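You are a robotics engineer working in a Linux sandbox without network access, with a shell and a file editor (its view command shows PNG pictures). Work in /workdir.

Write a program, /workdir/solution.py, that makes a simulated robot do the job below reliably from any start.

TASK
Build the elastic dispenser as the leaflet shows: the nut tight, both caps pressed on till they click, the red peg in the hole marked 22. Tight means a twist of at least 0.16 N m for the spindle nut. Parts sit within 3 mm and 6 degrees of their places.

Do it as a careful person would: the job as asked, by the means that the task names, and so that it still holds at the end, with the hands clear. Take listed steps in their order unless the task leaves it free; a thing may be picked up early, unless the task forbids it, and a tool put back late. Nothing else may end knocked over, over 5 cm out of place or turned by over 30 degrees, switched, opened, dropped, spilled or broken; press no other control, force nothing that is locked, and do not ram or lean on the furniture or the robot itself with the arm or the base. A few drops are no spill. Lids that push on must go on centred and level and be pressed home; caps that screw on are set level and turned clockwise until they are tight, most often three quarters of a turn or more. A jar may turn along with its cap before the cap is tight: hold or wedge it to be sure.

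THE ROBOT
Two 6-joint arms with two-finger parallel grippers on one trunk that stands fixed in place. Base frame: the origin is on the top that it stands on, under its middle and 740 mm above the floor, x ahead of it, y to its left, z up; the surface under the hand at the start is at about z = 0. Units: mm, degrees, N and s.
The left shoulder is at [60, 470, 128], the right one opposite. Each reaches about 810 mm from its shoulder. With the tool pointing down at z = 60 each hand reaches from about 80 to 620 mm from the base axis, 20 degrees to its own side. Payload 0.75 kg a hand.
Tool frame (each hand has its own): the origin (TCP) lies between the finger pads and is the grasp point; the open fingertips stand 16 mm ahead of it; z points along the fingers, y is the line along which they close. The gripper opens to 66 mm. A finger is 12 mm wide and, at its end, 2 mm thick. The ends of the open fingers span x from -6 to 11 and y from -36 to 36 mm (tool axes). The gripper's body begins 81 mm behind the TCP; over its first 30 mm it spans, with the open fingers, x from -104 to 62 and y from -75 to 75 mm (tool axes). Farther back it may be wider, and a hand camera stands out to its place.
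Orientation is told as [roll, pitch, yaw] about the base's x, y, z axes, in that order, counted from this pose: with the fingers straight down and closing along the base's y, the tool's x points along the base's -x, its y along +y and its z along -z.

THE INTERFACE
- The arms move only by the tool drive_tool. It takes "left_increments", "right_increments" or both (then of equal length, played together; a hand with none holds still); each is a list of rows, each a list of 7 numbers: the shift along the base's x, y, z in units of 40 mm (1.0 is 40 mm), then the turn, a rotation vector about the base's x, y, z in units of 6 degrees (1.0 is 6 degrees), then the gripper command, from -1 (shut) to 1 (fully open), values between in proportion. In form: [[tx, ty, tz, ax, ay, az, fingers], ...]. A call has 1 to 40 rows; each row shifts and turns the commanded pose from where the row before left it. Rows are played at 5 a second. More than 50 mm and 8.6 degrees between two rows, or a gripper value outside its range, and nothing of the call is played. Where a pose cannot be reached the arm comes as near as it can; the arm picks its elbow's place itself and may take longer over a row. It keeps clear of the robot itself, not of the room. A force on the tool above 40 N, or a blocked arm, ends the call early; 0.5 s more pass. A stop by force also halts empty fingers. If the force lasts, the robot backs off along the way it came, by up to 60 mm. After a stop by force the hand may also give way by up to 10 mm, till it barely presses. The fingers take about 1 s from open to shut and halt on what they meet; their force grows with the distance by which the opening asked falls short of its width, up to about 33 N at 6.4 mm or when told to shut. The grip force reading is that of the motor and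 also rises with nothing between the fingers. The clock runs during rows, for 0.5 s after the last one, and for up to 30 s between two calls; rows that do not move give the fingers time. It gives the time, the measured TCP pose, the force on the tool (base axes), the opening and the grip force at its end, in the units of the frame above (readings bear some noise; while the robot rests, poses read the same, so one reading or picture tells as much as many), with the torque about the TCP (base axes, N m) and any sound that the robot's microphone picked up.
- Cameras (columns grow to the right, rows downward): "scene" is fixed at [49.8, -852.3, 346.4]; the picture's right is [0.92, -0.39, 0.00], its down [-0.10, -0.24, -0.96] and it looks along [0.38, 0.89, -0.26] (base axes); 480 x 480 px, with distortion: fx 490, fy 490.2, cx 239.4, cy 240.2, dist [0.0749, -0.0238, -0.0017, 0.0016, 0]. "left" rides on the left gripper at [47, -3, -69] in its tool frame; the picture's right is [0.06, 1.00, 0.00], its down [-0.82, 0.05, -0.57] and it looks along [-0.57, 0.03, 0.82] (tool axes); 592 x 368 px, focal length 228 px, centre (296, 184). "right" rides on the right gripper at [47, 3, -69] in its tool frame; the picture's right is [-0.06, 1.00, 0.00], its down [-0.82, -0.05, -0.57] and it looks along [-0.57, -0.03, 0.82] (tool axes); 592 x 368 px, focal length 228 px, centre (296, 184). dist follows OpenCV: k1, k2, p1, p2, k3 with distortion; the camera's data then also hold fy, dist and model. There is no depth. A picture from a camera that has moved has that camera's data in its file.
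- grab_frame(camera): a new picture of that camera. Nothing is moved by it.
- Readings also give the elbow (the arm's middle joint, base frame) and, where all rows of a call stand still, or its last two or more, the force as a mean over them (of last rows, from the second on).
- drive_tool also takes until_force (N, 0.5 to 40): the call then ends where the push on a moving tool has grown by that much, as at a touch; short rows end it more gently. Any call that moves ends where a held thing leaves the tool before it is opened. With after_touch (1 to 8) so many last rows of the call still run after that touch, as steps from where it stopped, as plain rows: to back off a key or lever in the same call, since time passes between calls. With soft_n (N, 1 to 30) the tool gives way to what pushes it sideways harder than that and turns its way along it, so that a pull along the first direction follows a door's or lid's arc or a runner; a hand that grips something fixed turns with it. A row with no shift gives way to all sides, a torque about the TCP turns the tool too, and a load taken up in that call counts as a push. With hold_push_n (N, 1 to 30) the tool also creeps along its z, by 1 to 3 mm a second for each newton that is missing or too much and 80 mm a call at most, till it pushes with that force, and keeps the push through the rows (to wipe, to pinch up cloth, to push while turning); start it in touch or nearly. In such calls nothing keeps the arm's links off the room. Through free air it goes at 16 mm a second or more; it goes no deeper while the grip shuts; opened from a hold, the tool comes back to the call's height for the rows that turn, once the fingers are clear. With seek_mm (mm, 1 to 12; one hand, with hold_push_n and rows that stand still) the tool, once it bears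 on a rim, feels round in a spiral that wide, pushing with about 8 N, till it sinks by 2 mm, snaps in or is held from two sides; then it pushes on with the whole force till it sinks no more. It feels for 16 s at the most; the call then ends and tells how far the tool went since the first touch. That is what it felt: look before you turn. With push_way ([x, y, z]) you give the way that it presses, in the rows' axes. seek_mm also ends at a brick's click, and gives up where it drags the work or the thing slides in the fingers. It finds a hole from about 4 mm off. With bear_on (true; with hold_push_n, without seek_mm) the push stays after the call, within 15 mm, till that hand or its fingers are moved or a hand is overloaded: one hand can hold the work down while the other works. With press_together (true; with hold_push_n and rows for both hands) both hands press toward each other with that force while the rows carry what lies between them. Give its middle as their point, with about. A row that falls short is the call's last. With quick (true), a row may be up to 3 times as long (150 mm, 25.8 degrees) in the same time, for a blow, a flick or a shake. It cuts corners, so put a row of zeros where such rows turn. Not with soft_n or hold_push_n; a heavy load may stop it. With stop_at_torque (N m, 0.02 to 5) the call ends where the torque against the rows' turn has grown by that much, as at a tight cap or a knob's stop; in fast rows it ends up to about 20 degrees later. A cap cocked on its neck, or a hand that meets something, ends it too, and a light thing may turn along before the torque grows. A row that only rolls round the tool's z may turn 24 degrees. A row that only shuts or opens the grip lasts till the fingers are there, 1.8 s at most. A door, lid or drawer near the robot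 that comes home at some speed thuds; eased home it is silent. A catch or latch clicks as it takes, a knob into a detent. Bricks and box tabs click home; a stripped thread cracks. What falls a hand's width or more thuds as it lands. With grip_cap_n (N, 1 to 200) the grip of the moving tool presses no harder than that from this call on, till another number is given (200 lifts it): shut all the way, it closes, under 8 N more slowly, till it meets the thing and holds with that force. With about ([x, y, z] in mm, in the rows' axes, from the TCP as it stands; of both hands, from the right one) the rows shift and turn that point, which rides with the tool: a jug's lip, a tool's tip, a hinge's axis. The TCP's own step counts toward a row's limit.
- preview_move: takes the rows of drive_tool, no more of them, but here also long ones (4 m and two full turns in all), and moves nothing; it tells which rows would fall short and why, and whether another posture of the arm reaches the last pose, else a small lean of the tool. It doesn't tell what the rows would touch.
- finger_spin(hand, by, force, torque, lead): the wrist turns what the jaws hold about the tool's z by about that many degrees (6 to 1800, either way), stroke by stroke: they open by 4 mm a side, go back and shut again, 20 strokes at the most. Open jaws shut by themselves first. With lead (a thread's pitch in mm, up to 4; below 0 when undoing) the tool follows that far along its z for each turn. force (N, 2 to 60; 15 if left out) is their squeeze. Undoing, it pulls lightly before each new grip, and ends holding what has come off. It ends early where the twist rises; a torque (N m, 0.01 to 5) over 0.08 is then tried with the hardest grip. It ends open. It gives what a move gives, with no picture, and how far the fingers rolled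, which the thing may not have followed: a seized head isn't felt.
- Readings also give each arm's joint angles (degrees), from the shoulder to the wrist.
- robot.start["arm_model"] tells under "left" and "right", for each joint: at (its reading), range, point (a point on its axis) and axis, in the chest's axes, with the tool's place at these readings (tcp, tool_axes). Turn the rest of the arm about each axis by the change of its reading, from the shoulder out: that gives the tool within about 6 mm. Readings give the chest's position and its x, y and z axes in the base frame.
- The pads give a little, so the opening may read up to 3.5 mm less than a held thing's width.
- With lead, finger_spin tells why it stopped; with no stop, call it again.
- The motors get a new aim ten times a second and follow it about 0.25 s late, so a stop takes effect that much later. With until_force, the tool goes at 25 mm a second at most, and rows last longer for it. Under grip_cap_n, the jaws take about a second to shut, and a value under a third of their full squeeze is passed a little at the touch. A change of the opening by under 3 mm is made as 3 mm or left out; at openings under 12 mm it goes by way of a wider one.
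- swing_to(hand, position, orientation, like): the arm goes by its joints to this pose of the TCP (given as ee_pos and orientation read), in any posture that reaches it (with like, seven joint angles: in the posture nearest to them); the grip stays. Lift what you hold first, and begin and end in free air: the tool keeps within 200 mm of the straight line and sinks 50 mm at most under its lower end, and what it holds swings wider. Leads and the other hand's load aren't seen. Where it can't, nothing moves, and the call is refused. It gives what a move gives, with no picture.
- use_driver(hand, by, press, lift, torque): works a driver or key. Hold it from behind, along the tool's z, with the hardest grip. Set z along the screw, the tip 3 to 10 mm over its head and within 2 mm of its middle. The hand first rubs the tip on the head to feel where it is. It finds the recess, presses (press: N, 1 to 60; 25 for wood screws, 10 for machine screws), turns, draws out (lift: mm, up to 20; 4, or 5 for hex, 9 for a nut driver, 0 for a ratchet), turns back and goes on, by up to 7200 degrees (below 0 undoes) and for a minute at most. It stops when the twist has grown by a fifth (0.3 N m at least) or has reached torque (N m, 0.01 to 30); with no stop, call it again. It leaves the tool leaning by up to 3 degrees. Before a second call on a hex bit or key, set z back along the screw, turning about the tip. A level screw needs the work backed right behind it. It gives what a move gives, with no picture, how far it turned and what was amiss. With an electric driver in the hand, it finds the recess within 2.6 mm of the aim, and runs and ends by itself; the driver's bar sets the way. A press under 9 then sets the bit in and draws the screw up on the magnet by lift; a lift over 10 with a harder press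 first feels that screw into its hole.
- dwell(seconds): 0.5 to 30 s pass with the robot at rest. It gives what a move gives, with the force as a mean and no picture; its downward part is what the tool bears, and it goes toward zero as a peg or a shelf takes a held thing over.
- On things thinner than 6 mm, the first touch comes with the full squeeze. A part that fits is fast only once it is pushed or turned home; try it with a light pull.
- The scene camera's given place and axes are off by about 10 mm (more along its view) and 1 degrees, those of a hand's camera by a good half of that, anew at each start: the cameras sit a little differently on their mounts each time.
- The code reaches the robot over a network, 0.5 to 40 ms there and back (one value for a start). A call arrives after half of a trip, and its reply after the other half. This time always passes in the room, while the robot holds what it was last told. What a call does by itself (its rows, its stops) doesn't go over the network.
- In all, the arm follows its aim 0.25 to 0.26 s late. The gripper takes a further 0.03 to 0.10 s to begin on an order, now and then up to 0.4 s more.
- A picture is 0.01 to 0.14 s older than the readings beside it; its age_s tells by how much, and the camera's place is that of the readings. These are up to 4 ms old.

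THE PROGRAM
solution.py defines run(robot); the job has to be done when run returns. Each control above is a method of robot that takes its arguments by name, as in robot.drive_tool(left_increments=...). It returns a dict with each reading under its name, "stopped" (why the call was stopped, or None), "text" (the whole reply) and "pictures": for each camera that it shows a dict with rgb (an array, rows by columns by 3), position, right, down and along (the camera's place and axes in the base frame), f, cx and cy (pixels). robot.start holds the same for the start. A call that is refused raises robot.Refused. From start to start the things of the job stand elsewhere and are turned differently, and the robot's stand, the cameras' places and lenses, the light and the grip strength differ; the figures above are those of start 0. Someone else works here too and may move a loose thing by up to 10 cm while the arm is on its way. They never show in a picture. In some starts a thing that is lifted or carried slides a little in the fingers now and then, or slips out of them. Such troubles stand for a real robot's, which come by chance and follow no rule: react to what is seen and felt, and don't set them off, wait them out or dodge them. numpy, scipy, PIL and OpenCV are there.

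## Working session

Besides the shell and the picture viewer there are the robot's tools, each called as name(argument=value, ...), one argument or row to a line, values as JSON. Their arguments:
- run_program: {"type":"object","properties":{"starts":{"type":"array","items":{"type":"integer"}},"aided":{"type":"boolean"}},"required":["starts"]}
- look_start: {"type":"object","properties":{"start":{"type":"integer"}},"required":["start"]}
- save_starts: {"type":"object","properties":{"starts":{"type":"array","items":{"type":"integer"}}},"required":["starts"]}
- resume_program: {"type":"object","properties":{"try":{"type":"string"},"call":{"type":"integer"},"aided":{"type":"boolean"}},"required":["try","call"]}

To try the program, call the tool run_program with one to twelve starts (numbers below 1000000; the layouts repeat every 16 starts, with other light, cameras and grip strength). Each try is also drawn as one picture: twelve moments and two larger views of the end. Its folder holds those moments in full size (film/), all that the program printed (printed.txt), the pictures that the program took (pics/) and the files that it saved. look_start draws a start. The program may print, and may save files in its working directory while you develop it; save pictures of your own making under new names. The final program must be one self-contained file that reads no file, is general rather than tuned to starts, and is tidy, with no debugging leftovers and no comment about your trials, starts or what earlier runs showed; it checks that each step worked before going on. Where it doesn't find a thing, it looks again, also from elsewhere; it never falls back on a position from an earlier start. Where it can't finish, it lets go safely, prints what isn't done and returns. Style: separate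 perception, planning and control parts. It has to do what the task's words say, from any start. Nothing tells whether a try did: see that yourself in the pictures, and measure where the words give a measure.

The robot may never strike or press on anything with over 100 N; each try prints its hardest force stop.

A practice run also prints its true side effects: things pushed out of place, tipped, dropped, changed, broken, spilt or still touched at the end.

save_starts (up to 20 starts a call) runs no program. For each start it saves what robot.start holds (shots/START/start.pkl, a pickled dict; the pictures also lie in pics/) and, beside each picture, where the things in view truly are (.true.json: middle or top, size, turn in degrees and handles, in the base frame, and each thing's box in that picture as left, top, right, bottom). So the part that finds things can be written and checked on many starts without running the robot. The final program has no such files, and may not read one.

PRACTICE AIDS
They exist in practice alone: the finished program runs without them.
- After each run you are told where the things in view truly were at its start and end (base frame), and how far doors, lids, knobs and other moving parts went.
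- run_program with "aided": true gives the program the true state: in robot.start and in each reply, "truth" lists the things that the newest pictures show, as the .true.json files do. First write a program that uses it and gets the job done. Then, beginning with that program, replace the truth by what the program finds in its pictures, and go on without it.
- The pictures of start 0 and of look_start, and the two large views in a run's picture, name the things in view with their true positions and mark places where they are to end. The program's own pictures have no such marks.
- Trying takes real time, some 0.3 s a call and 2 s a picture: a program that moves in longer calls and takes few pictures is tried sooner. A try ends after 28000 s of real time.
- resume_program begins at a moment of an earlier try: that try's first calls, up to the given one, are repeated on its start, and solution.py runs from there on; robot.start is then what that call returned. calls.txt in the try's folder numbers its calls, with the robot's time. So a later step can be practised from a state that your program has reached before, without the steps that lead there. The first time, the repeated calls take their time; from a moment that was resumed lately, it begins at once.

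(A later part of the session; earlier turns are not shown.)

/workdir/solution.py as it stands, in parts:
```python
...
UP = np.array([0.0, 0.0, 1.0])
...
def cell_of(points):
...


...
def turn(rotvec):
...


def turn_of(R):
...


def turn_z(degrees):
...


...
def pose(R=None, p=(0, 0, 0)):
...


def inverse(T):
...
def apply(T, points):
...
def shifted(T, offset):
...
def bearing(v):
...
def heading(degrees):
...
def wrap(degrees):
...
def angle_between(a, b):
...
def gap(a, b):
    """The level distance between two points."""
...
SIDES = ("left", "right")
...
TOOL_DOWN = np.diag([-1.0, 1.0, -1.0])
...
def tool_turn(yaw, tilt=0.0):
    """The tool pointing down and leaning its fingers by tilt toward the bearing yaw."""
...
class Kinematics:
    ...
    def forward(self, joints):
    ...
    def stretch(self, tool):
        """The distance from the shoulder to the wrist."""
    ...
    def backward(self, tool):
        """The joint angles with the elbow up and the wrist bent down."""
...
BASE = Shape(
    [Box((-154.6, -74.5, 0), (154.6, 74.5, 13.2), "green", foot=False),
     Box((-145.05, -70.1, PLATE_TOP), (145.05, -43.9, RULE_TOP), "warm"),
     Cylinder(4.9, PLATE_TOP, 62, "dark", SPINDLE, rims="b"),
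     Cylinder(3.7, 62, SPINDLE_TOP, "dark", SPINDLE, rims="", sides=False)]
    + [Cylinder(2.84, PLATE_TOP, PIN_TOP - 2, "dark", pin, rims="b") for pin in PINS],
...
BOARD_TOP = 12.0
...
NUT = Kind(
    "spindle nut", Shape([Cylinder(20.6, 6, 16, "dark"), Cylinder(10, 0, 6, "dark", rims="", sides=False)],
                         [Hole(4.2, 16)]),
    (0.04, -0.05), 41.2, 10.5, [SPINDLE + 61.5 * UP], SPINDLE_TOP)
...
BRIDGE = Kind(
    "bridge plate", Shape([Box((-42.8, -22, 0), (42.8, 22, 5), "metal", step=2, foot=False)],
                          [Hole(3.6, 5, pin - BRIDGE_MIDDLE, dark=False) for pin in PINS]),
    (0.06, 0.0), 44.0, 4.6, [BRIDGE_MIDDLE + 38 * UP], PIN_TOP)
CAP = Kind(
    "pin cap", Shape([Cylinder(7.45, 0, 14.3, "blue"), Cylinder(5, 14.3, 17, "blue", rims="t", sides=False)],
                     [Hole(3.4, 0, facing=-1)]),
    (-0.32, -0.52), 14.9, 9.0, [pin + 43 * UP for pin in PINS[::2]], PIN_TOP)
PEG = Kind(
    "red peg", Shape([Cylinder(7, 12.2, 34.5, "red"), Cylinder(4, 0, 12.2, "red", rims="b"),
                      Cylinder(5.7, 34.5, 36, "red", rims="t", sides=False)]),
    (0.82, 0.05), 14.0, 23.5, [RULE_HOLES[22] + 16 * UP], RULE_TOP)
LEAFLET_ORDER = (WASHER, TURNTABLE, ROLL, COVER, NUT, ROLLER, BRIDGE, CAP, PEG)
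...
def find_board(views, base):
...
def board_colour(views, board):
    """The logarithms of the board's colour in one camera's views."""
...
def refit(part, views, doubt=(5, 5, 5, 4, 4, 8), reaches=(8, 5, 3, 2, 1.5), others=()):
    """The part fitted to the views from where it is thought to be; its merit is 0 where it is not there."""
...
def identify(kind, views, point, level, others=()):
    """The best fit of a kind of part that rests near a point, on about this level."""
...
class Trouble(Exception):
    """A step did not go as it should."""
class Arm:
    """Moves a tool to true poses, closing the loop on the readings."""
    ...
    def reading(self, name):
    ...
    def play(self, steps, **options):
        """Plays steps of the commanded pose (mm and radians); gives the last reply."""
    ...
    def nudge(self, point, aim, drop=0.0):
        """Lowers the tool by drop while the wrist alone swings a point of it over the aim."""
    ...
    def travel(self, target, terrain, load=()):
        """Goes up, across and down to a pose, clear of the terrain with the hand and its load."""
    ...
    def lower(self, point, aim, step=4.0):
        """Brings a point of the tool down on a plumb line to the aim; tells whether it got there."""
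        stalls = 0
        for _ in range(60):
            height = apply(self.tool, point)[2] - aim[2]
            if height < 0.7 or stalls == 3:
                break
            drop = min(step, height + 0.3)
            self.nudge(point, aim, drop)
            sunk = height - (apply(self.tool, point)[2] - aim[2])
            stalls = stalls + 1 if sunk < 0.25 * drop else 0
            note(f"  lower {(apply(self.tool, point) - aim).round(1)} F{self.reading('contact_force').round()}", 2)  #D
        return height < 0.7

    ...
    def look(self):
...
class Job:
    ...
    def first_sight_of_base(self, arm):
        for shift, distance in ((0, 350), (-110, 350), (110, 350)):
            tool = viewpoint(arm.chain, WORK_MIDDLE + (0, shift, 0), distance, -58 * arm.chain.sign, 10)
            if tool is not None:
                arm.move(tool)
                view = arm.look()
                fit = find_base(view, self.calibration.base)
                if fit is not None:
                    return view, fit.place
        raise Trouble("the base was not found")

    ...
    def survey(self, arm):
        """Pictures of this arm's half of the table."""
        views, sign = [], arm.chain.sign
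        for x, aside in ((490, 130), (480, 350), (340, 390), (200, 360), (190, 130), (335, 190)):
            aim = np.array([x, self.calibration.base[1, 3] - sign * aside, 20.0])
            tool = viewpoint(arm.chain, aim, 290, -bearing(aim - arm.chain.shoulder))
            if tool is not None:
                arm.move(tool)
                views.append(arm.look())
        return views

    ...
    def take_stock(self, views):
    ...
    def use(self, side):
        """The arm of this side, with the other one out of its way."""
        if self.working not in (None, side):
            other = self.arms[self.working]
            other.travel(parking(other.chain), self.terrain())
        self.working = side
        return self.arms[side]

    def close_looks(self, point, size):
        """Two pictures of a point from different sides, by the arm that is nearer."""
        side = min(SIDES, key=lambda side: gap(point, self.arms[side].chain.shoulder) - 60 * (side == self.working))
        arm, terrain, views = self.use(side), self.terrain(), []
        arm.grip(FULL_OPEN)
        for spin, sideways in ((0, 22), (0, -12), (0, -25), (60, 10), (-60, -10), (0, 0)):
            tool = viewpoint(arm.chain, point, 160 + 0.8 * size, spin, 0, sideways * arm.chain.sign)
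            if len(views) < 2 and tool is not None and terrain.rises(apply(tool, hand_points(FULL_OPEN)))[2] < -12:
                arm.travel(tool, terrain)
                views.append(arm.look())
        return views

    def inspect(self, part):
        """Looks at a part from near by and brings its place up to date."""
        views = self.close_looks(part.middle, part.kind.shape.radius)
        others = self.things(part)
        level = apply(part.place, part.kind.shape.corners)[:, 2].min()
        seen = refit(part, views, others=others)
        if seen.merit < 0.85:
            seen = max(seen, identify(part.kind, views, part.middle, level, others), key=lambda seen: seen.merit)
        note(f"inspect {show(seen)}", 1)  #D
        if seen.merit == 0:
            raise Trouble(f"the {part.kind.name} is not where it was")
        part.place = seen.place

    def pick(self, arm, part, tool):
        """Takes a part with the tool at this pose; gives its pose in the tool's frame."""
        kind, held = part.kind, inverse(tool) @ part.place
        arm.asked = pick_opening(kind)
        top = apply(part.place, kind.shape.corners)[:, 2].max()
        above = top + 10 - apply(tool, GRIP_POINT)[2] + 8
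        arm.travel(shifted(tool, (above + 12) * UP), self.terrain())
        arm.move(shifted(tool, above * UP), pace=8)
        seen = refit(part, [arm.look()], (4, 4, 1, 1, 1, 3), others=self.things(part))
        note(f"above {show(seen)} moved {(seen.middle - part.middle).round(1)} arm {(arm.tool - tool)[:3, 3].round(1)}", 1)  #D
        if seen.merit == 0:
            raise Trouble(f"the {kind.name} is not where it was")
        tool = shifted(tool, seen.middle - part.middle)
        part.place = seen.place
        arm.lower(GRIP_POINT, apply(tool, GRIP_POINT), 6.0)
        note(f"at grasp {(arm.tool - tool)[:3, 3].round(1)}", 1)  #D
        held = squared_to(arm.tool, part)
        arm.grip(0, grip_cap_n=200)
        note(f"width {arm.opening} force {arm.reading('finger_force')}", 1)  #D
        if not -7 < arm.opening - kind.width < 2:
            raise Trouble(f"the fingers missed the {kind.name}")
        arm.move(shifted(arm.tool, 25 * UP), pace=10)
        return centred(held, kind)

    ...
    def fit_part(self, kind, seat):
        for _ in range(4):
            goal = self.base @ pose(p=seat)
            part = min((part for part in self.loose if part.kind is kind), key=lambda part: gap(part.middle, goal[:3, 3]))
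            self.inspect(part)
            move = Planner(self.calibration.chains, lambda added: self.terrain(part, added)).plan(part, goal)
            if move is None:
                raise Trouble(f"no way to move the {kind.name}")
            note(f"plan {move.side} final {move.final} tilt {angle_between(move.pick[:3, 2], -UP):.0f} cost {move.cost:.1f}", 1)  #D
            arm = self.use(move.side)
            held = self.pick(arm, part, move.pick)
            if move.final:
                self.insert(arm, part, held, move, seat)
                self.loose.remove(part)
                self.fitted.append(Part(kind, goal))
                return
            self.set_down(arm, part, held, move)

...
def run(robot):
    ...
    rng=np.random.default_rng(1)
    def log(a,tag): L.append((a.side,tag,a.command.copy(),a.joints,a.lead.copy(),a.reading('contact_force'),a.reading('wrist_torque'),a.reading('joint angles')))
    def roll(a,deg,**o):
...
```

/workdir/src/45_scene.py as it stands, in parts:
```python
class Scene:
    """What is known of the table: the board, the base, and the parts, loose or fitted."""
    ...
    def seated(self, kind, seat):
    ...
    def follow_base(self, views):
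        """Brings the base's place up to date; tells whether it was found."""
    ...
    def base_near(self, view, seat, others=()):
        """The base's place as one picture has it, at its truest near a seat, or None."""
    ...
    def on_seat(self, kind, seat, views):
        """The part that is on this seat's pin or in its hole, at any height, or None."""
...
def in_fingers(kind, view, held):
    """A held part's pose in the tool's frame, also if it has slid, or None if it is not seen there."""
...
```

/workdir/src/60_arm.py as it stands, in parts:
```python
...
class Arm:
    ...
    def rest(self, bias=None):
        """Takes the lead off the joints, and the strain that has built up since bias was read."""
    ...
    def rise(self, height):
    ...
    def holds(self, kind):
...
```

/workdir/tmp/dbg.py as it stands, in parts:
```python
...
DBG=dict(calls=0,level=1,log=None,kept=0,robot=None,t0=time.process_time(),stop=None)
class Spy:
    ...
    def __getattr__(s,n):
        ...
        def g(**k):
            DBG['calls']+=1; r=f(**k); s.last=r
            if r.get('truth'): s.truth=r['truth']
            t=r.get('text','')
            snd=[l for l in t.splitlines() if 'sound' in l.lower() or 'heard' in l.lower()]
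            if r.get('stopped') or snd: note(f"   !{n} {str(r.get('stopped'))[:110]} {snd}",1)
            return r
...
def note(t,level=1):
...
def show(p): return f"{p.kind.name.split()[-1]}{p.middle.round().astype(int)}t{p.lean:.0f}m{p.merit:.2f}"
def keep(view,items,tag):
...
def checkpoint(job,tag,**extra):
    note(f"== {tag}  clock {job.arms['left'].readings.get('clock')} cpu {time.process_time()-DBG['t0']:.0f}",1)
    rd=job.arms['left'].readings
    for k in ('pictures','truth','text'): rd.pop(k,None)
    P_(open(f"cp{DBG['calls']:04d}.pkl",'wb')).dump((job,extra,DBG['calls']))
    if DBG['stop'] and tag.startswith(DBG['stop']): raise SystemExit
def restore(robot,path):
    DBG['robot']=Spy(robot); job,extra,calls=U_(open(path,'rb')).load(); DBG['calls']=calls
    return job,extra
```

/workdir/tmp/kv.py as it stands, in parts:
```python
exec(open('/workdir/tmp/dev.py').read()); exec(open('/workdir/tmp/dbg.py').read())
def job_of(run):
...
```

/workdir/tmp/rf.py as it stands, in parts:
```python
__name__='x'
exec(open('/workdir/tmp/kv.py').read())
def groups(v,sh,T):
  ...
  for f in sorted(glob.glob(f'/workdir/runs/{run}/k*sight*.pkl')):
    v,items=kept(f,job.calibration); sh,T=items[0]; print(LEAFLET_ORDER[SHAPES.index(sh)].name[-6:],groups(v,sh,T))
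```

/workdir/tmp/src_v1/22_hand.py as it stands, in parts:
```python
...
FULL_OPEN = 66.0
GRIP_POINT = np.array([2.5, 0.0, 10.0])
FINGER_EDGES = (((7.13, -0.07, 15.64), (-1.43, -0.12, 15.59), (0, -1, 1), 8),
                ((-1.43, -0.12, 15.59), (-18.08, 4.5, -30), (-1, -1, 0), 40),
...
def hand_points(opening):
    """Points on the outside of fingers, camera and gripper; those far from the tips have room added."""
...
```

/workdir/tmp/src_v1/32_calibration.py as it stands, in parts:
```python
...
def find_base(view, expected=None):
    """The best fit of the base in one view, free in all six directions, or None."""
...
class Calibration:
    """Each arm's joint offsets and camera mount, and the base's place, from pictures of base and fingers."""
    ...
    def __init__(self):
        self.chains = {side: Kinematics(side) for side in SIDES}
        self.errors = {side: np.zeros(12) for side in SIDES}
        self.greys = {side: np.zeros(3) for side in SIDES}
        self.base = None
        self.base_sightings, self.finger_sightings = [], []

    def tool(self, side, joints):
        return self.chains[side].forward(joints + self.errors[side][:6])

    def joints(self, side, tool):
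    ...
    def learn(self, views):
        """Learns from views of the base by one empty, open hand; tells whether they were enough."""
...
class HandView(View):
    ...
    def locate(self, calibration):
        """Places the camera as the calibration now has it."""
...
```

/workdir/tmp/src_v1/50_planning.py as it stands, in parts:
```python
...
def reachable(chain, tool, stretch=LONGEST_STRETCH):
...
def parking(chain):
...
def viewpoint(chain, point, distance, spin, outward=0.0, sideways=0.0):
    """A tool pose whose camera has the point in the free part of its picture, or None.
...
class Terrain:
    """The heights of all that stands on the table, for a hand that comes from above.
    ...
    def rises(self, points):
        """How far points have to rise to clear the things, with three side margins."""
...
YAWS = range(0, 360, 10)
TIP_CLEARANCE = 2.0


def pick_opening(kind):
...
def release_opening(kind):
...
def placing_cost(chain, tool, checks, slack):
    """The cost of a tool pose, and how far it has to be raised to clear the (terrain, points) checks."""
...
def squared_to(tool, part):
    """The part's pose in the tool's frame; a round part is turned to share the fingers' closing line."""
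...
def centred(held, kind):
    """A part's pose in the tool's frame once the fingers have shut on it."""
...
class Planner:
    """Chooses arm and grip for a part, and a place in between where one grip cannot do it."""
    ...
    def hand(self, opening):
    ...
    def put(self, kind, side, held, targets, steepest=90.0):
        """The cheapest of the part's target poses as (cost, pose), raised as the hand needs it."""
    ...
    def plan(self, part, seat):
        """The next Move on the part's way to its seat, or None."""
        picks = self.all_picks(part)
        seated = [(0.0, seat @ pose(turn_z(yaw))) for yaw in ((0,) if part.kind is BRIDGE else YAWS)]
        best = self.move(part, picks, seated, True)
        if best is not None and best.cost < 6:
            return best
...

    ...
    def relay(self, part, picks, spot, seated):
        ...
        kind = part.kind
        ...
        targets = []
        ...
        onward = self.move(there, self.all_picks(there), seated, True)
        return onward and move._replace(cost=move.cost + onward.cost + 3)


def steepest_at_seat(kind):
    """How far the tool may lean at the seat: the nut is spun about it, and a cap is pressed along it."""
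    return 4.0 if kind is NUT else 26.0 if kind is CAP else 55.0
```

```bash
cd /workdir && cat > src/70_job.py <<'E'
# ----------------------------------------------------------------------------
# Control: looking about
# ----------------------------------------------------------------------------

WORK_MIDDLE = np.array([325.0, 0.0, 25.0])
# Distance, spin, outward and sideways lean, and the aim's shift toward the arm.
CALIBRATION_LOOKS = ((260, -130, 20, -10, 30), (200, -60, 15, 20, 70), (300, 0, 35, 0, 0),
                     (240, 120, 25, 10, 40), (220, 45, 10, -20, 60))
# How far ahead, and how far to the arm's side of the base.
SURVEY_AIMS = ((490, 130), (480, 350), (340, 390), (200, 360), (190, 130), (335, 190))
# What tells one round of looks from the next: further distance, spin and shift to the side.
VARIATIONS = ((0, 0, 0), (-35, 25, -60), (20, -25, 50))


class Lookout:
    """Moves the hand cameras about and keeps the scene up to date."""

    def __init__(self, robot):
        self.calibration = Calibration()
        readings = dict(robot.start)
        self.arms = {side: Arm(robot, side, self.calibration, readings) for side in SIDES}
        self.scene, self.working, self.surveys = None, None, 0

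    def terrain(self, without=None, added=None):
        things = self.scene.things(without) + ([(added.kind.shape, added.place)] if added else [])
        return Terrain(self.scene.board, things, self.scene.loose)

    def park(self, arm):
        if self.scene is None:
            arm.move(parking(arm.chain))
        else:
            arm.travel(parking(arm.chain), self.terrain())

    def use(self, side):
        """The arm of this side, with the other one out of its way."""
        if self.working not in (None, side):
            self.park(self.arms[self.working])
        self.working = side
        return self.arms[side]

    def first_sight_of_base(self, arm):
        for shift in (0, -110, 110):
            tool = viewpoint(arm.chain, WORK_MIDDLE + (0, shift, 0), 350, -58 * arm.chain.sign, 10)
            if tool is not None:
                arm.move(tool)
                view = arm.look()
                fit = find_base(view, self.calibration.base)
                if fit is not None:
                    return view, fit.place
        raise Trouble("the base was not found")

    def calibrate(self, arm, variation):
        sign = arm.chain.sign
        view, guess = self.first_sight_of_base(arm)
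        views, middle = [view], np.r_[guess[:2, 3], BOARD_TOP + 15]
        for distance, spin, outward, sideways, nearer in CALIBRATION_LOOKS:
            aim = middle + nearer * heading(bearing(arm.chain.shoulder - middle))
            tool = viewpoint(arm.chain, aim, distance + variation[0] / 2, sign * (spin + variation[1]), outward,
                             sign * sideways)
            if tool is not None:
                arm.move(tool)
                views.append(arm.look())
        if not self.calibration.learn(views):
            raise Trouble(f"the {arm.side} hand could not be placed by its pictures")
        return views

    def scan(self, arm, variation):
        """Pictures of this arm's half of the table."""
        views, (farther, spin, shift) = [], variation
        for ahead, aside in SURVEY_AIMS:
            aim = np.array([ahead, self.calibration.base[1, 3] - arm.chain.sign * (aside + shift), 20.0])
            tool = viewpoint(arm.chain, aim, 290 + farther, spin - bearing(aim - arm.chain.shoulder))
            if tool is not None:
                if self.scene is None or views:
                    arm.move(tool)
                else:
                    arm.travel(tool, self.terrain())
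                views.append(arm.look())
        return views

    def first_survey(self, variation):
        """Learns where hands and cameras truly are, and finds the board."""
        self.calibration.forget()
        self.working, views = "left", []
        for side in ("right", "left"):
            self.calibrate(self.use(side), variation)
            views += self.scan(self.arms[side], variation)
        for view in views:
            view.locate(self.calibration)
        board = find_board(views, self.calibration.base)
        if board is None:
            raise Trouble("the board was not found")
        for side in SIDES:
            self.calibration.greys[side][:] = board_colour([view for view in views if view.side == side], board)
        self.scene = Scene(board, self.calibration.base)
        return views

    def survey(self):
        """Looks over the whole table, each time from other places, for the base and the loose parts."""
        variation = VARIATIONS[self.surveys % len(VARIATIONS)]
        self.surveys += 1
        if self.scene is None:
            views = self.first_survey(variation)
        else:
            sides = sorted(SIDES, key=lambda side: side != self.working)
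            views = [view for side in sides for view in self.scan(self.use(side), variation)]
        if not self.scene.follow_base(views):
            raise Trouble("the base was not found")
        self.scene.take_stock(views)

    def close_looks(self, point, size):
        """Two pictures of a point from different sides, by the arm that is nearer."""
        side = min(SIDES, key=lambda side: gap(point, self.arms[side].chain.shoulder) - 60 * (side == self.working))
        arm, terrain, views = self.use(side), self.terrain(), []
        arm.asked = FULL_OPEN
        for spin, sideways in ((0, 22), (0, -12), (0, -25), (60, 10), (-60, -10), (0, 0)):
            tool = viewpoint(arm.chain, point, 160 + 0.8 * size, spin, 0, sideways * arm.chain.sign)
            if len(views) < 2 and tool is not None and terrain.rises(apply(tool, hand_points(FULL_OPEN)))[2] < -12:
                arm.travel(tool, terrain)
                views.append(arm.look())
        return views

    def inspect(self, part):
        """Looks at a loose part from near by and brings its place up to date."""
        views = self.close_looks(part.middle, part.kind.shape.radius)
        others = self.scene.things(part)
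        level = apply(part.place, part.kind.shape.corners)[:, 2].min()
        seen = refit(part, views, others=others)
        if seen.merit < 0.85:
            seen = max(seen, identify(part.kind, views, part.middle, level, others), key=lambda seen: seen.merit)
        note(f"inspect {show(seen)}", 1)  #D
        if seen.merit == 0:
            [keep(view, [(part.kind.shape, seen.place)], "miss") for view in views]  #D
            raise Trouble(f"the {part.kind.name} is not where it was")
        part.place = seen.place

    def check_seat(self, kind, seat):
        """The part that is on a seat's pin or in its hole and its height over the seat, or None and None."""
        views = self.close_looks(apply(self.scene.base, seat + kind.shape.height / 2 * UP), kind.shape.radius)
        if not self.scene.follow_base(views):
            raise Trouble("the base is not where it was")
        part = self.scene.on_seat(kind, seat, views)
        note(f"seat {part and show(part)} {part and (apply(inverse(self.scene.base), part.place[:3, 3]) - seat).round(1)}", 1)  #D
        [keep(view, [(kind.shape, (part or self.scene.seated(kind, seat)).place), (BASE, self.scene.base)], "seat") for view in views]  #D
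        return part, part and part.place[2, 3] - BOARD_TOP - seat[2]


# ----------------------------------------------------------------------------
# Control: handling the parts
# ----------------------------------------------------------------------------

HOVER = 10.0
FINGERTIPS = pose(p=(3.0, 0.0, 15.7))
HARDEST_PUSH = 33.0
THREAD_PITCH = 1.25
STROKE = 280.0
TIGHT_TWIST = 0.5


class Handler:
    """Picks parts, sets them on their seats, and makes them fast."""

    def __init__(self, lookout):
        self.lookout = lookout
        self.carried = None

    @property
    def scene(self):
        return self.lookout.scene

    def planner(self, part):
        return Planner(self.lookout.calibration.chains, lambda added: self.lookout.terrain(part, added))

    def pick(self, arm, part, tool):
        """Takes a part with the tool at this pose; gives its pose in the tool's frame."""
        kind, grip = part.kind, pose(p=GRIP_POINT)
        arm.asked = pick_opening(kind)
        above = apply(part.place, kind.shape.corners)[:, 2].max() + 18 - (tool @ grip)[2, 3]
        arm.travel(shifted(tool, (above + 12) * UP), self.lookout.terrain())
        arm.move(shifted(tool, above * UP), pace=8)
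        view = arm.look()
        seen = refit(part, [view], (4, 4, 1, 1, 1, 3), others=self.scene.things(part))
        note(f"above {show(seen)} moved {(seen.middle - part.middle).round(1)} arm {(arm.tool - tool)[:3, 3].round(1)}", 1)  #D
        if seen.merit == 0:
            keep(view, [(kind.shape, seen.place)], "miss")  #D
            raise Trouble(f"the {kind.name} is not where it was")
        tool, part.place = shifted(tool, seen.middle - part.middle), seen.place
        if arm.lower(grip, tool @ grip, 6.0) > 4:
            raise Trouble(f"the fingers met something beside the {kind.name}")
        held = centred(squared_to(arm.tool, part), kind)
        note(f"at grasp {(arm.tool - tool)[:3, 3].round(1)}", 1)  #D
        arm.grip(0)
        note(f"width {arm.opening} force {arm.reading('finger_force')}", 1)  #D
        if not arm.holds(kind):
            raise Trouble(f"the fingers missed the {kind.name}")
        self.carried = (part, held, arm.tool)
        arm.rise(25)
        return held

    def let_go(self, arm, kind):
        self.carried = None
        arm.grip(release_opening(kind))
        arm.rise(kind.shape.height + 15)

    def set_down(self, arm, part, held, tool):
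        """Sets the held part down with the tool at about this pose."""
        kind = part.kind
        arm.travel(shifted(tool, 22 * UP), self.lookout.terrain(part), apply(held, kind.shape.corners))
        target = tool @ held
        seen = in_fingers(kind, arm.look(), held)
        if seen is not None:
            held = seen
            arm.move(shifted(target, 16 * UP) @ inverse(held), pace=6)
        arm.lower(held, target, 5.0)
        part.place = arm.tool @ held
        self.let_go(arm, kind)

    def hover(self, arm, part, held, seat):
        """Holds the part level over its seat; gives its pose in the fingers and its pose when seated."""
        kind, planner = part.kind, self.planner(part)
        top = max(kind.entry, planner.bare.tight[cell_of(apply(self.scene.base, seat))] - BOARD_TOP)
        over, base, yaw = top - seat[2] + HOVER, self.scene.base, None
        for attempt in range(4):
            targets = seat_poses(kind, base @ pose(p=seat)) if yaw is None else [(0.0, base @ pose(turn_z(yaw), seat))]
            target = planner.put(kind, arm.side, held, targets, steepest_at_seat(kind) + 10)[1]
            if target is None:
                raise Trouble(f"the {kind.name} cannot be seated as it lies in the fingers")
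            tool = shifted(target, over * UP) @ inverse(held)
            if attempt == 0:
                arm.travel(shifted(tool, 12 * UP), planner.bare, apply(held, kind.shape.corners))
            else:
                arm.move(shifted(tool, 8 * UP), pace=8)
            arm.move(tool, pace=6)
            view = arm.look()
            held = in_fingers(kind, view, held) if arm.holds(kind) else None
            if held is None:
                keep(view, [], "miss")  #D
                raise Trouble(f"the {kind.name} is not in the fingers as it should be")
            base = self.scene.base_near(view, seat, [(kind.shape, view.tool @ held)])
            keep(view, [(kind.shape, view.tool @ held), (BASE, self.scene.base if base is None else base)], "sight")  #D
            if base is None:
                raise Trouble("the base is not where it was")
            place = view.tool @ held
            yaw = 0.0 if kind is BRIDGE else bearing((inverse(base) @ place)[:3, 0])
            aim = base @ pose(turn_z(yaw), seat)
            note(f"hover {(place - aim)[:3, 3].round(1)} lean {angle_between(place[:3, 2], UP):.1f} yaw {wrap(bearing(place[:3, 0]) - bearing(aim[:3, 0])):.1f}", 1)  #D
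            if angle_between(place[:3, 2], UP) < 1.8 + 0.4 * attempt and gap(place[:3, 3], aim[:3, 3]) < 4 + attempt:
                return held, aim
        raise Trouble(f"the {kind.name} could not be held level")

    def insert(self, arm, part, held, seat):
        """Slides the held part onto its pin or into its hole as far as it goes lightly, and lets go."""
        kind = part.kind
        engaged = max(kind.entry - seat[2] - (3 if kind is NUT else 6), 0)
        for attempt in range(4):
            held, aim = self.hover(arm, part, held, seat)
            checkpoint(self, "hover " + kind.name, side=arm.side, part=part, held=held, aim=aim, seat=seat)  #D
            aside = 0.9 * heading(120 * attempt) * (attempt > 0)
            left = arm.lower(held, shifted(aim, engaged * UP + aside), 3.5)
            note(f"entered {left:.1f} {(arm.tool @ held - aim)[:3, 3].round(1)} F{arm.reading('contact_force').round()}", 1)  #D
            if left < (1.5 if kind is NUT else 3.0):
                break
        else:
            raise Trouble(f"the {kind.name} would not go on")
        left = arm.lower(held, shifted(aim, (engaged - 1.5 if kind is NUT else 0.7) * UP), 6.0, gain=0.0)
        note(f"down {left:.1f} {(arm.tool @ held - aim)[:3, 3].round(1)} F{arm.reading('contact_force').round()}", 1)  #D
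        self.let_go(arm, kind)

    def bring(self, part, seat):
        """Takes a loose part to its seat, by way of other places where one grip cannot do it."""
        for _ in range(6):
            self.lookout.inspect(part)
            planner = self.planner(part)
            move = planner.plan(part, self.scene.base @ pose(p=seat))
            if move is None:
                raise Trouble(f"there is no way to move the {part.kind.name}")
            note(f"plan {move.side} final {move.final} tilt {angle_between(move.pick[:3, 2], -UP):.0f} cost {move.cost:.1f}", 1)  #D
            arm = self.lookout.use(move.side)
            held = self.pick(arm, part, move.pick)
            if move.final:
                self.insert(arm, part, held, seat)
                self.scene.loose.remove(part)
                return
            target = planner.put(part.kind, arm.side, held, move.targets)[1]
            if target is None:
                raise Trouble(f"the {part.kind.name} cannot be set down as it lies in the fingers")
            self.set_down(arm, part, held, target @ inverse(held))
        raise Trouble(f"the {part.kind.name} did not get to its seat")

    def push(self, arm, force):
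        """Presses straight down, harder and harder, till it clicks or the force is reached."""
        start, free, calm, clicks = arm.tool, arm.bias, arm.reading("contact_force")[2], arm.clicks
        for _ in range(40):
            load = arm.reading("contact_force")[2]
            if arm.clicks > clicks or load > min(force + calm, HARDEST_PUSH + 3):
                break
            fix = 0.7 * turn_of(start[:3, :3] @ arm.tool[:3, :3].T)
            shift = 0.7 * (start - arm.tool)[:3, 3] * (1, 1, 0) - 3.0 * UP
            arm.play([pose(turn(fix) @ arm.command[:3, :3], arm.command[:3, 3] + shift)])
            note(f"  push {(arm.tool - start)[:3, 3].round(1)} lean {angle_between(arm.tool[:3, 2], start[:3, 2]):.1f} F{arm.reading('contact_force').round()} clicks {arm.clicks}", 2)  #D
        arm.rest(free)
        return arm.clicks > clicks

    def press_home(self, part, force):
        """Presses a cap or the peg down with the tips of the shut fingers; tells whether it clicked."""
        top = apply(part.place, part.kind.shape.height * UP)
        side, tool = self.planner(None).press(top, self.lookout.working)
        arm = self.lookout.use(side)
        arm.asked = FULL_OPEN
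        arm.travel(shifted(tool, 32 * UP), self.lookout.terrain(added=part))
        arm.move(shifted(tool, 20 * UP), pace=8)
        seen = refit(part, [arm.look()], (2, 2, 0.5, 0.3, 0.3, 0.3), others=self.scene.things())
        note(f"press {side} lean {angle_between(tool[:3, 2], -UP):.0f} {show(seen)} moved {(seen.middle - part.middle).round(1)}", 1)  #D
        if seen.merit == 0:
            raise Trouble(f"the {part.kind.name} is not where it was")
        arm.grip(0)
        arm.lower(FINGERTIPS, shifted(tool, seen.middle - part.middle + 1.5 * UP) @ FINGERTIPS, 3.5)
        checkpoint(self, "press " + part.kind.name, side=arm.side, part=part)  #D
        clicked = self.push(arm, force)
        arm.rise(25)
        arm.grip(FULL_OPEN)
        return clicked

    def tighten(self, nut, seat):
        """Turns the nut down stroke by stroke, at the end in small steps, till the twist is there."""
        side, tool = self.planner(None).spinner(nut, STROKE)
        arm, held = self.lookout.use(side), inverse(tool) @ nut.place
        arm.asked = pick_opening(NUT)
        arm.travel(shifted(tool, 25 * UP), self.lookout.terrain(added=nut))
        foot = pose(p=held[:3, 3])
        arm.lower(foot, tool @ foot, 5.0)
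        arm.rest()
        idle = []
        for _ in range(16):
            arm.spin(-STROKE / 2 - 6 - arm.chain.sign * arm.joints[5])
            arm.spin(6)
            idle.append(arm.reading("wrist_torque")[2])
            view = arm.look()
            nut = refit(nut, [view], (2, 2, 2, 0.3, 0.3, 0.3))
            if nut.merit == 0:
                keep(view, [(NUT.shape, nut.place)], "miss")  #D
                raise Trouble("the spindle nut is not where it was")
            for _ in range(2):
                arm.nudge(foot, pose((arm.tool @ foot)[:3, :3], nut.place[:3, 3]))
            free_turn = 360 * (nut.place[2, 3] - BOARD_TOP - seat[2] - 2.2) / THREAD_PITCH
            arm.grip(0)
            note(f"stroke h {nut.place[2, 3] - BOARD_TOP - seat[2]:.1f} m{nut.merit:.2f} off {(apply(arm.tool, held[:3, 3]) - nut.place[:3, 3]).round(1)} lean {angle_between(arm.tool[:3, 2], -UP):.1f} F{arm.reading('contact_force').round()} w{arm.opening} idle {idle[-1]}", 1)  #D
            if not arm.holds(NUT):
                raise Trouble("the fingers missed the spindle nut")
            if free_turn > 20:
                arm.spin(min(free_turn, STROKE))
            tight = self.feel_for_twist(arm, np.median(idle))
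            note(f"  turned off {(apply(arm.tool, held[:3, 3]) - nut.place[:3, 3]).round(1)} F{arm.reading('contact_force').round()} T{arm.reading('wrist_torque')[2]}", 1)  #D
            arm.grip(pick_opening(NUT))
            if tight:
                arm.rise(30)
                return
        raise Trouble("the spindle nut did not get tight")

    @staticmethod
    def feel_for_twist(arm, idle):
        """Turns on in small steps to the end of the stroke; tells whether the nut got tight."""
        while arm.chain.sign * arm.joints[5] < STROKE / 2 - 3 or arm.reading("wrist_torque")[2] - idle > 0.08:
            twist = arm.reading("wrist_torque")[2] - idle
            if twist > TIGHT_TWIST:
                return True
            if arm.chain.sign * arm.joints[5] > STROKE / 2 + 20:
                break
            arm.spin(5.0 if twist < 0.06 else 1.0)
            note(f"  q6 {arm.joints[5]:.1f} cmd {arm.chain.backward(arm.command)[5]:.1f} twist {arm.reading('wrist_torque')[2] - idle:.2f} w{arm.opening}", 2)  #D
        return False

    def make_safe(self):
        """Frees the working hand: what it still holds goes back to where it was taken from."""
        if self.lookout.working is not None:
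            arm, carried, self.carried = self.lookout.arms[self.lookout.working], self.carried, None
            if carried is not None and arm.holds(carried[0].kind):
                self.carried = carried
                arm.rise(15)
                self.set_down(arm, *carried)
            arm.grip(min(arm.opening + 12, FULL_OPEN))
            arm.rise(30)
            arm.grip(FULL_OPEN)


# ----------------------------------------------------------------------------
# Control: the job
# ----------------------------------------------------------------------------

STEPS = [(kind, seat) for kind in LEAFLET_ORDER for seat in kind.seats]
SEATED_WITHIN = 2.2
ATTEMPTS = 5


class Job:
    def __init__(self, robot):
        self.lookout = Lookout(robot)
        self.handler = Handler(self.lookout)

    def loose_part(self, kind, seat, attempt):
        """The part to take for a seat: an upright one that is near, and another one if that has failed."""
        scene = self.lookout.scene
        parts = sorted((part for part in scene.loose if part.kind is kind),
                       key=lambda part: 3 * part.lean + gap(part.middle, apply(scene.base, seat)))
        if not parts:
            raise Trouble(f"no {kind.name} was found")
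        return parts[attempt // 2 % len(parts)]

    def do_step(self, kind, seat, attempt):
        """Brings a part to its seat, unless it is there, makes it fast and sees that it is down."""
        scene = self.lookout.scene
        part, height = self.lookout.check_seat(kind, seat) if attempt else (None, None)
        if part is not None:
            scene.loose = [other for other in scene.loose if other.kind is not kind or gap(other.middle, part.middle) > 8]
        if part is None or (height > SEATED_WITHIN and kind not in (NUT, CAP, PEG)):
            scene.loose += [part] * (part is not None)
            self.handler.bring(part or self.loose_part(kind, seat, attempt), seat)
            part, height = self.lookout.check_seat(kind, seat)
        if part is not None and kind in (NUT, CAP, PEG):
            checkpoint(self, "fasten " + kind.name, part=part, seat=seat)  #D
            if kind is NUT:
                self.handler.tighten(part, seat)
            else:
                self.handler.press_home(part, HARDEST_PUSH if kind is CAP else 15.0)
            part, height = self.lookout.check_seat(kind, seat)
        if part is None or height > SEATED_WITHIN:
            raise Trouble(f"the {kind.name} is not down on its seat")
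        scene.fitted.append((kind, seat))

    def assemble(self):
        """Goes through the steps in their order; gives those that are not done."""
        for number, (kind, seat) in enumerate(STEPS):
            if self.lookout.scene and number < len(self.lookout.scene.fitted): continue  #D
            checkpoint(self, kind.name)  #D
            for attempt in range(ATTEMPTS):
                try:
                    if attempt:
                        self.handler.make_safe()
                    if attempt or self.lookout.scene is None:
                        self.lookout.survey()
                    self.do_step(kind, seat, attempt)
                    break
                except Trouble as trouble:
                    print(f"{kind.name}: {trouble}")
                    note(f"TROUBLE {trouble}", 1)  #D
            else:
                return STEPS[number:]
        return []

    def withdraw(self):
        """Lets go and takes the hands clear."""
        for _ in range(3):
            try:
                self.handler.make_safe()
                if self.lookout.working is not None:
                    self.lookout.park(self.lookout.arms[self.lookout.working])
                return
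            except Trouble as trouble:
                print(trouble)


def run(robot):
    job = Job(robot)
    left = job.assemble()
    job.withdraw()
    print("Not done: " + ", ".join(kind.name for kind, _ in left) if left else "The dispenser is built.")
E
python - <<'E'
def sub(f,a,b,n=1):
    s=open(f).read(); assert s.count(a)>=1,(f,a); open(f,'w').write(s.replace(a,b,n))
f='src/32_calibration.py'
sub(f,'''        self.errors = {side: np.zeros(12) for side in SIDES}
        self.greys = {side: np.zeros(3) for side in SIDES}
        self.base = None
''','''        self.greys = {side: np.zeros(3) for side in SIDES}
        self.forget()

    def forget(self):
        self.errors = {side: np.zeros(12) for side in SIDES}
        self.base = None
''')
f='src/50_planning.py'
sub(f,'''        seated = [(0.0, seat @ pose(turn_z(yaw))) for yaw in ((0,) if part.kind is BRIDGE else YAWS)]
''','''        seated = seat_poses(part.kind, seat)
''')
sub(f,'''def steepest_at_seat(kind):
    """How far the tool may lean at the seat: the nut is spun about it, and a cap is pressed along it."""
    return 4.0 if kind is NUT else 26.0 if kind is CAP else 55.0''','''    def press(self, point, favoured):
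        """The arm and the tool's pose that set the shut fingertips on a point."""
        options = []
        for side, tilt, yaw in product(SIDES, (0, 8, 16, 24), YAWS):
            R = tool_turn(yaw, tilt)
            tool = pose(R, point - R @ FINGERTIPS[:3, 3])
            cost = placing_cost(self.chains[side], tool, [(self.bare, self.hand(0.0))], 0.0)[0]
            options.append((cost + tilt / 8 + 0.3 * (side != favoured), side, tool))
        return self.cheapest(options)

    def spinner(self, nut, stroke):
        """The arm and the upright tool's pose, in line with the nut, at the start of a stroke."""
        options = []
        for side, chain in self.chains.items():
            tool = pose(TOOL_DOWN, nut.place[:3, 3] + NUT_BELOW_TOOL * UP)
            cost = chain.stretch(tool) if reachable(chain, pose(tool_turn(bearing(tool[:3, 3] - chain.shoulder)), tool[:3, 3]), 600) else np.inf
            joints = np.r_[chain.backward(tool)[:5], -chain.sign * stroke / 2]
            options.append((cost, side, chain.forward(joints)))
        return self.cheapest(options)

    @staticmethod
    def cheapest(options):
        cost, side, tool = min(options, key=lambda option: option[0])
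        if cost == np.inf:
            raise Trouble("neither arm reaches the place")
        return side, tool


def seat_poses(kind, seat):
    return [(0.0, seat @ pose(turn_z(yaw))) for yaw in ((0,) if kind is BRIDGE else YAWS)]


def steepest_at_seat(kind):
    """How far the tool may lean at the seat."""
    return 55.0''')
s=open(f).read().replace('onward.cost + 3)\n\n\n    def press','onward.cost + 3)\n\n    def press'); open(f,'w').write(s)
sub(f,'TIP_CLEARANCE = 2.0','TIP_CLEARANCE = 2.0\nNUT_BELOW_TOOL = 15.0')
sub('src/70_job.py','FINGERTIPS = pose(p=(3.0, 0.0, 15.7))\n','')
sub('src/22_hand.py','FINGER_EDGES =','FINGERTIPS = pose(p=(3.0, 0.0, 15.7))\nFINGER_EDGES =')
f='tmp/dbg.py'
sub(f,"""    note(f"== {tag}  clock {job.arms['left'].readings.get('clock')} cpu {time.process_time()-DBG['t0']:.0f}",1)
    rd=job.arms['left'].readings""","""    job=DBG['job']; rd=job.lookout.arms['left'].readings
    note(f"== {tag}  clock {rd.get('clock')} cpu {time.process_time()-DBG['t0']:.0f}",1)""")
sub(f,"DBG['calls']=calls\n","DBG['calls']=calls; DBG['job']=job\n")
sub(f,"if 'sound' in l.lower() or 'heard' in l.lower()]","if any(w in l.lower() for w in('sound','heard','click','thud','crack'))]")
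sub('tmp/kv.py',"job.calibration","job.lookout.calibration"); sub('tmp/rf.py',"job.calibration","job.lookout.calibration")
E
cat > tmp/r0.py <<'E'
def run(robot):
    DBG['robot']=robot=Spy(robot); DBG['job']=job=Job(robot)
    try:
        left=job.assemble(); job.withdraw(); note(f"END left {len(left)}",0); checkpoint(job,'end')
    except SystemExit: pass
    except Exception: note(traceback.format_exc(),0)
E
cat > tmp/r1.py <<'E'
def run(robot):
    job,x=restore(robot,CP); DBG['stop']=STOP
    try: left=job.assemble(); job.withdraw(); note(f"END left {len(left)}",0)
    except SystemExit: pass
    except Exception: note(traceback.format_exc(),0)
E
python build.py tmp/dbg.py tmp/r0.py; python -m pyflakes solution.py 2>&1 | head
```

```text
python3.13: No module named pyflakes
```

run_program(
  starts=[0,22],
  aided=true,
)

```text
start 0: the program ran to its end; ended at 1697 s after 1127 calls; force stops 2, the hardest at 41 N; side effects: none; picture: runs/023_start0/film.png
truly, at the start (base frame, mm): dispenser base middle [354.0, 21.0, 49.0], turned -90.0 degrees; brake washer middle [494.0, 156.0, 23.0], turned -90.0 degrees; reel turntable middle [203.0, 261.0, 33.0], turned 77.0 degrees; elastic roll middle [498.0, 324.0, 29.0], turned -114.0 degrees; reel cover middle [456.0, -335.0, 22.0], turned 14.0 degrees; guide roller middle [486.0, -175.0, 24.0], turned -4.0 degrees; guide roller middle [426.0, 208.0, 24.0], turned -87.0 degrees; guide roller middle [478.0, -132.0, 24.0], turned -94.0 degrees; bridge plate middle [255.0, -233.0, 27.0], turned -90.0 degrees; length peg middle [529.0, 70.0, 30.0], turned -141.0 degrees; spindle nut middle [378.0, -206.0, 20.0], turned -179.0 degrees; pin cap middle [312.0, -338.0, 21.0], turned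 111.0 degrees; pin cap middle [320.0, -242.0, 21.0], turned -32.0 degrees; dispenser kit board middle [479.0, 21.0, 14.0], turned -90.0 degrees; red scrunchie middle [360.0, 464.0, 14.0], its own corners [[337.0, 480.0, 14.0], [340.0, 444.0, 13.0], [384.0, 446.0, 13.0], [383.0, 480.0, 14.0]], 71% lying open; dispenser leaflet middle [662.0, 20.0, 145.0], turned -90.0 degrees
truly, at the end (base frame, mm): dispenser base middle [351.0, 24.0, 49.0], turned -89.0 degrees; reel turntable middle [368.0, 114.0, 52.0], turned 90.0 degrees; elastic roll middle [368.0, 114.0, 53.0], turned -142.0 degrees; reel cover middle [368.0, 114.0, 59.0], turned 17.0 degrees; guide roller middle [386.0, -51.0, 38.0], turned 69.0 degrees; guide roller middle [365.0, -81.0, 38.0], turned -102.0 degrees; guide roller middle [364.0, -21.0, 38.0], turned -65.0 degrees; bridge plate middle [375.0, -50.0, 53.0], turned -89.0 degrees; length peg middle [529.0, 71.0, 30.0], turned -141.0 degrees; spindle nut middle [368.0, 114.0, 83.0], turned -114.0 degrees; pin cap middle [365.0, -81.0, 65.0], turned 133.0 degrees; pin cap middle [364.0, -21.0, 65.0], turned -19.0 degrees; teal scrunchie middle [235.0, -408.0, 14.0], its own corners [[222.0, -383.0, 15.0], [211.0, -425.0, 13.0], [255.0, -428.0, 13.0], [248.0, -382.0, 14.0]], 71% lying open; brown hair claw middle [235.0, -492.0, 19.0], turned -82.0 degrees; small dish middle [235.0, -450.0, 5.0], turned -90.0 degrees; red scrunchie middle [360.0, 464.0, 14.0], its own corners [[337.0, 480.0, 14.0], [340.0, 444.0, 13.0], [384.0, 446.0, 13.0], [383.0, 480.0, 14.0]], 71% lying open
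spindle nut: the spindle nut is not where it was
guide roller: the guide roller is not down on its seat
guide roller: the guide roller cannot be seated as it lies in the fingers
pin cap: the pin cap is not down on its seat
pin cap: the right arm was stopped: stopped in row 1 (right hand): the force on the tool passed its limit at 41 N (the readings are from after the stop); the commanded pose is now the measured one
pin cap: the pin cap is not down on its seat
pin cap: the right arm was stopped: stopped in row 1 (right hand): the force on the tool passed its limit at 40 N (the readings are from after the stop); the commanded pose is now the measured one
pin cap: the pin cap is not down on its seat
END left 2

start 22: the program ran to its end; ended at 1658 s after 1144 calls; force stops 1, the hardest at 42 N; side effects: none; picture: runs/023_start22/film.png
truly, at the start (base frame, mm): dispenser base middle [355.0, 30.0, 49.0], turned -91.0 degrees; brake washer middle [498.0, 162.0, 23.0], turned -91.0 degrees; reel turntable middle [285.0, 287.0, 33.0], turned -91.0 degrees; elastic roll middle [487.0, 366.0, 29.0], turned -170.0 degrees; reel cover middle [421.0, -341.0, 20.0], turned 80.0 degrees; guide roller middle [511.0, 48.0, 24.0], turned -127.0 degrees; guide roller middle [525.0, -119.0, 24.0], turned 17.0 degrees; guide roller middle [490.0, -48.0, 24.0], turned 45.0 degrees; bridge plate middle [252.0, -223.0, 27.0], turned -91.0 degrees; length peg middle [459.0, -103.0, 30.0], turned 153.0 degrees; spindle nut middle [358.0, -168.0, 20.0], turned 56.0 degrees; pin cap middle [312.0, -239.0, 21.0], turned -79.0 degrees; pin cap middle [307.0, -201.0, 21.0], turned 164.0 degrees; dispenser kit board middle [480.0, 28.0, 14.0], turned -91.0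 degrees; dispenser leaflet middle [664.0, 23.0, 145.0], turned -91.0 degrees; teal scrunchie middle [235.0, -408.0, 14.0], its own corners [[222.0, -383.0, 15.0], [211.0, -425.0, 13.0], [255.0, -428.0, 13.0], [248.0, -382.0, 14.0]], 71% lying open
truly, at the end (base frame, mm): dispenser base middle [344.0, 35.0, 49.0], turned -87.0 degrees; reel turntable middle [357.0, 127.0, 52.0], turned -169.0 degrees; elastic roll middle [357.0, 125.0, 53.0], turned 152.0 degrees; reel cover middle [356.0, 125.0, 59.0], turned -128.0 degrees; guide roller middle [382.0, -38.0, 38.0], turned -136.0 degrees; guide roller middle [362.0, -68.0, 38.0], turned 75.0 degrees; guide roller middle [358.0, -9.0, 38.0], turned 81.0 degrees; bridge plate middle [371.0, -39.0, 53.0], turned -87.0 degrees; length peg middle [459.0, -103.0, 30.0], turned 153.0 degrees; spindle nut middle [357.0, 126.0, 83.0], turned 64.0 degrees; pin cap middle [359.0, -9.0, 65.0], turned -66.0 degrees; pin cap middle [362.0, -69.0, 65.0], turned -170.0 degrees; teal scrunchie middle [235.0, -408.0, 14.0], its own corners [[222.0, -383.0, 15.0], [211.0, -425.0, 13.0], [255.0, -428.0, 13.0], [248.0, -382.0, 14.0]], 71% lying open; brown hair claw middle [235.0, -492.0, 19.0], turned -82.0 degrees; small dish middle [235.0, -450.0, 5.0], turned -90.0 degrees; red scrunchie middle [360.0, 464.0, 14.0], its own corners [[337.0, 480.0, 14.0], [340.0, 444.0, 13.0], [384.0, 446.0, 13.0], [383.0, 480.0, 14.0]], 71% lying open
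spindle nut: the left arm was stopped: stopped in row 1 (left hand): the held thing left the tool; the commanded pose is now the measured one
guide roller: the guide roller is not down on its seat
pin cap: the pin cap is not where it was
pin cap: the pin cap is not down on its seat
pin cap: the right arm was stopped: stopped in row 1 (right hand): the force on the tool passed its limit at 42 N (the readings are from after the stop); the commanded pose is now the measured one
pin cap: the pin cap is not down on its seat
pin cap: the pin cap is not down on its seat
pin cap: the pin cap is not down on its seat
END left 2
```

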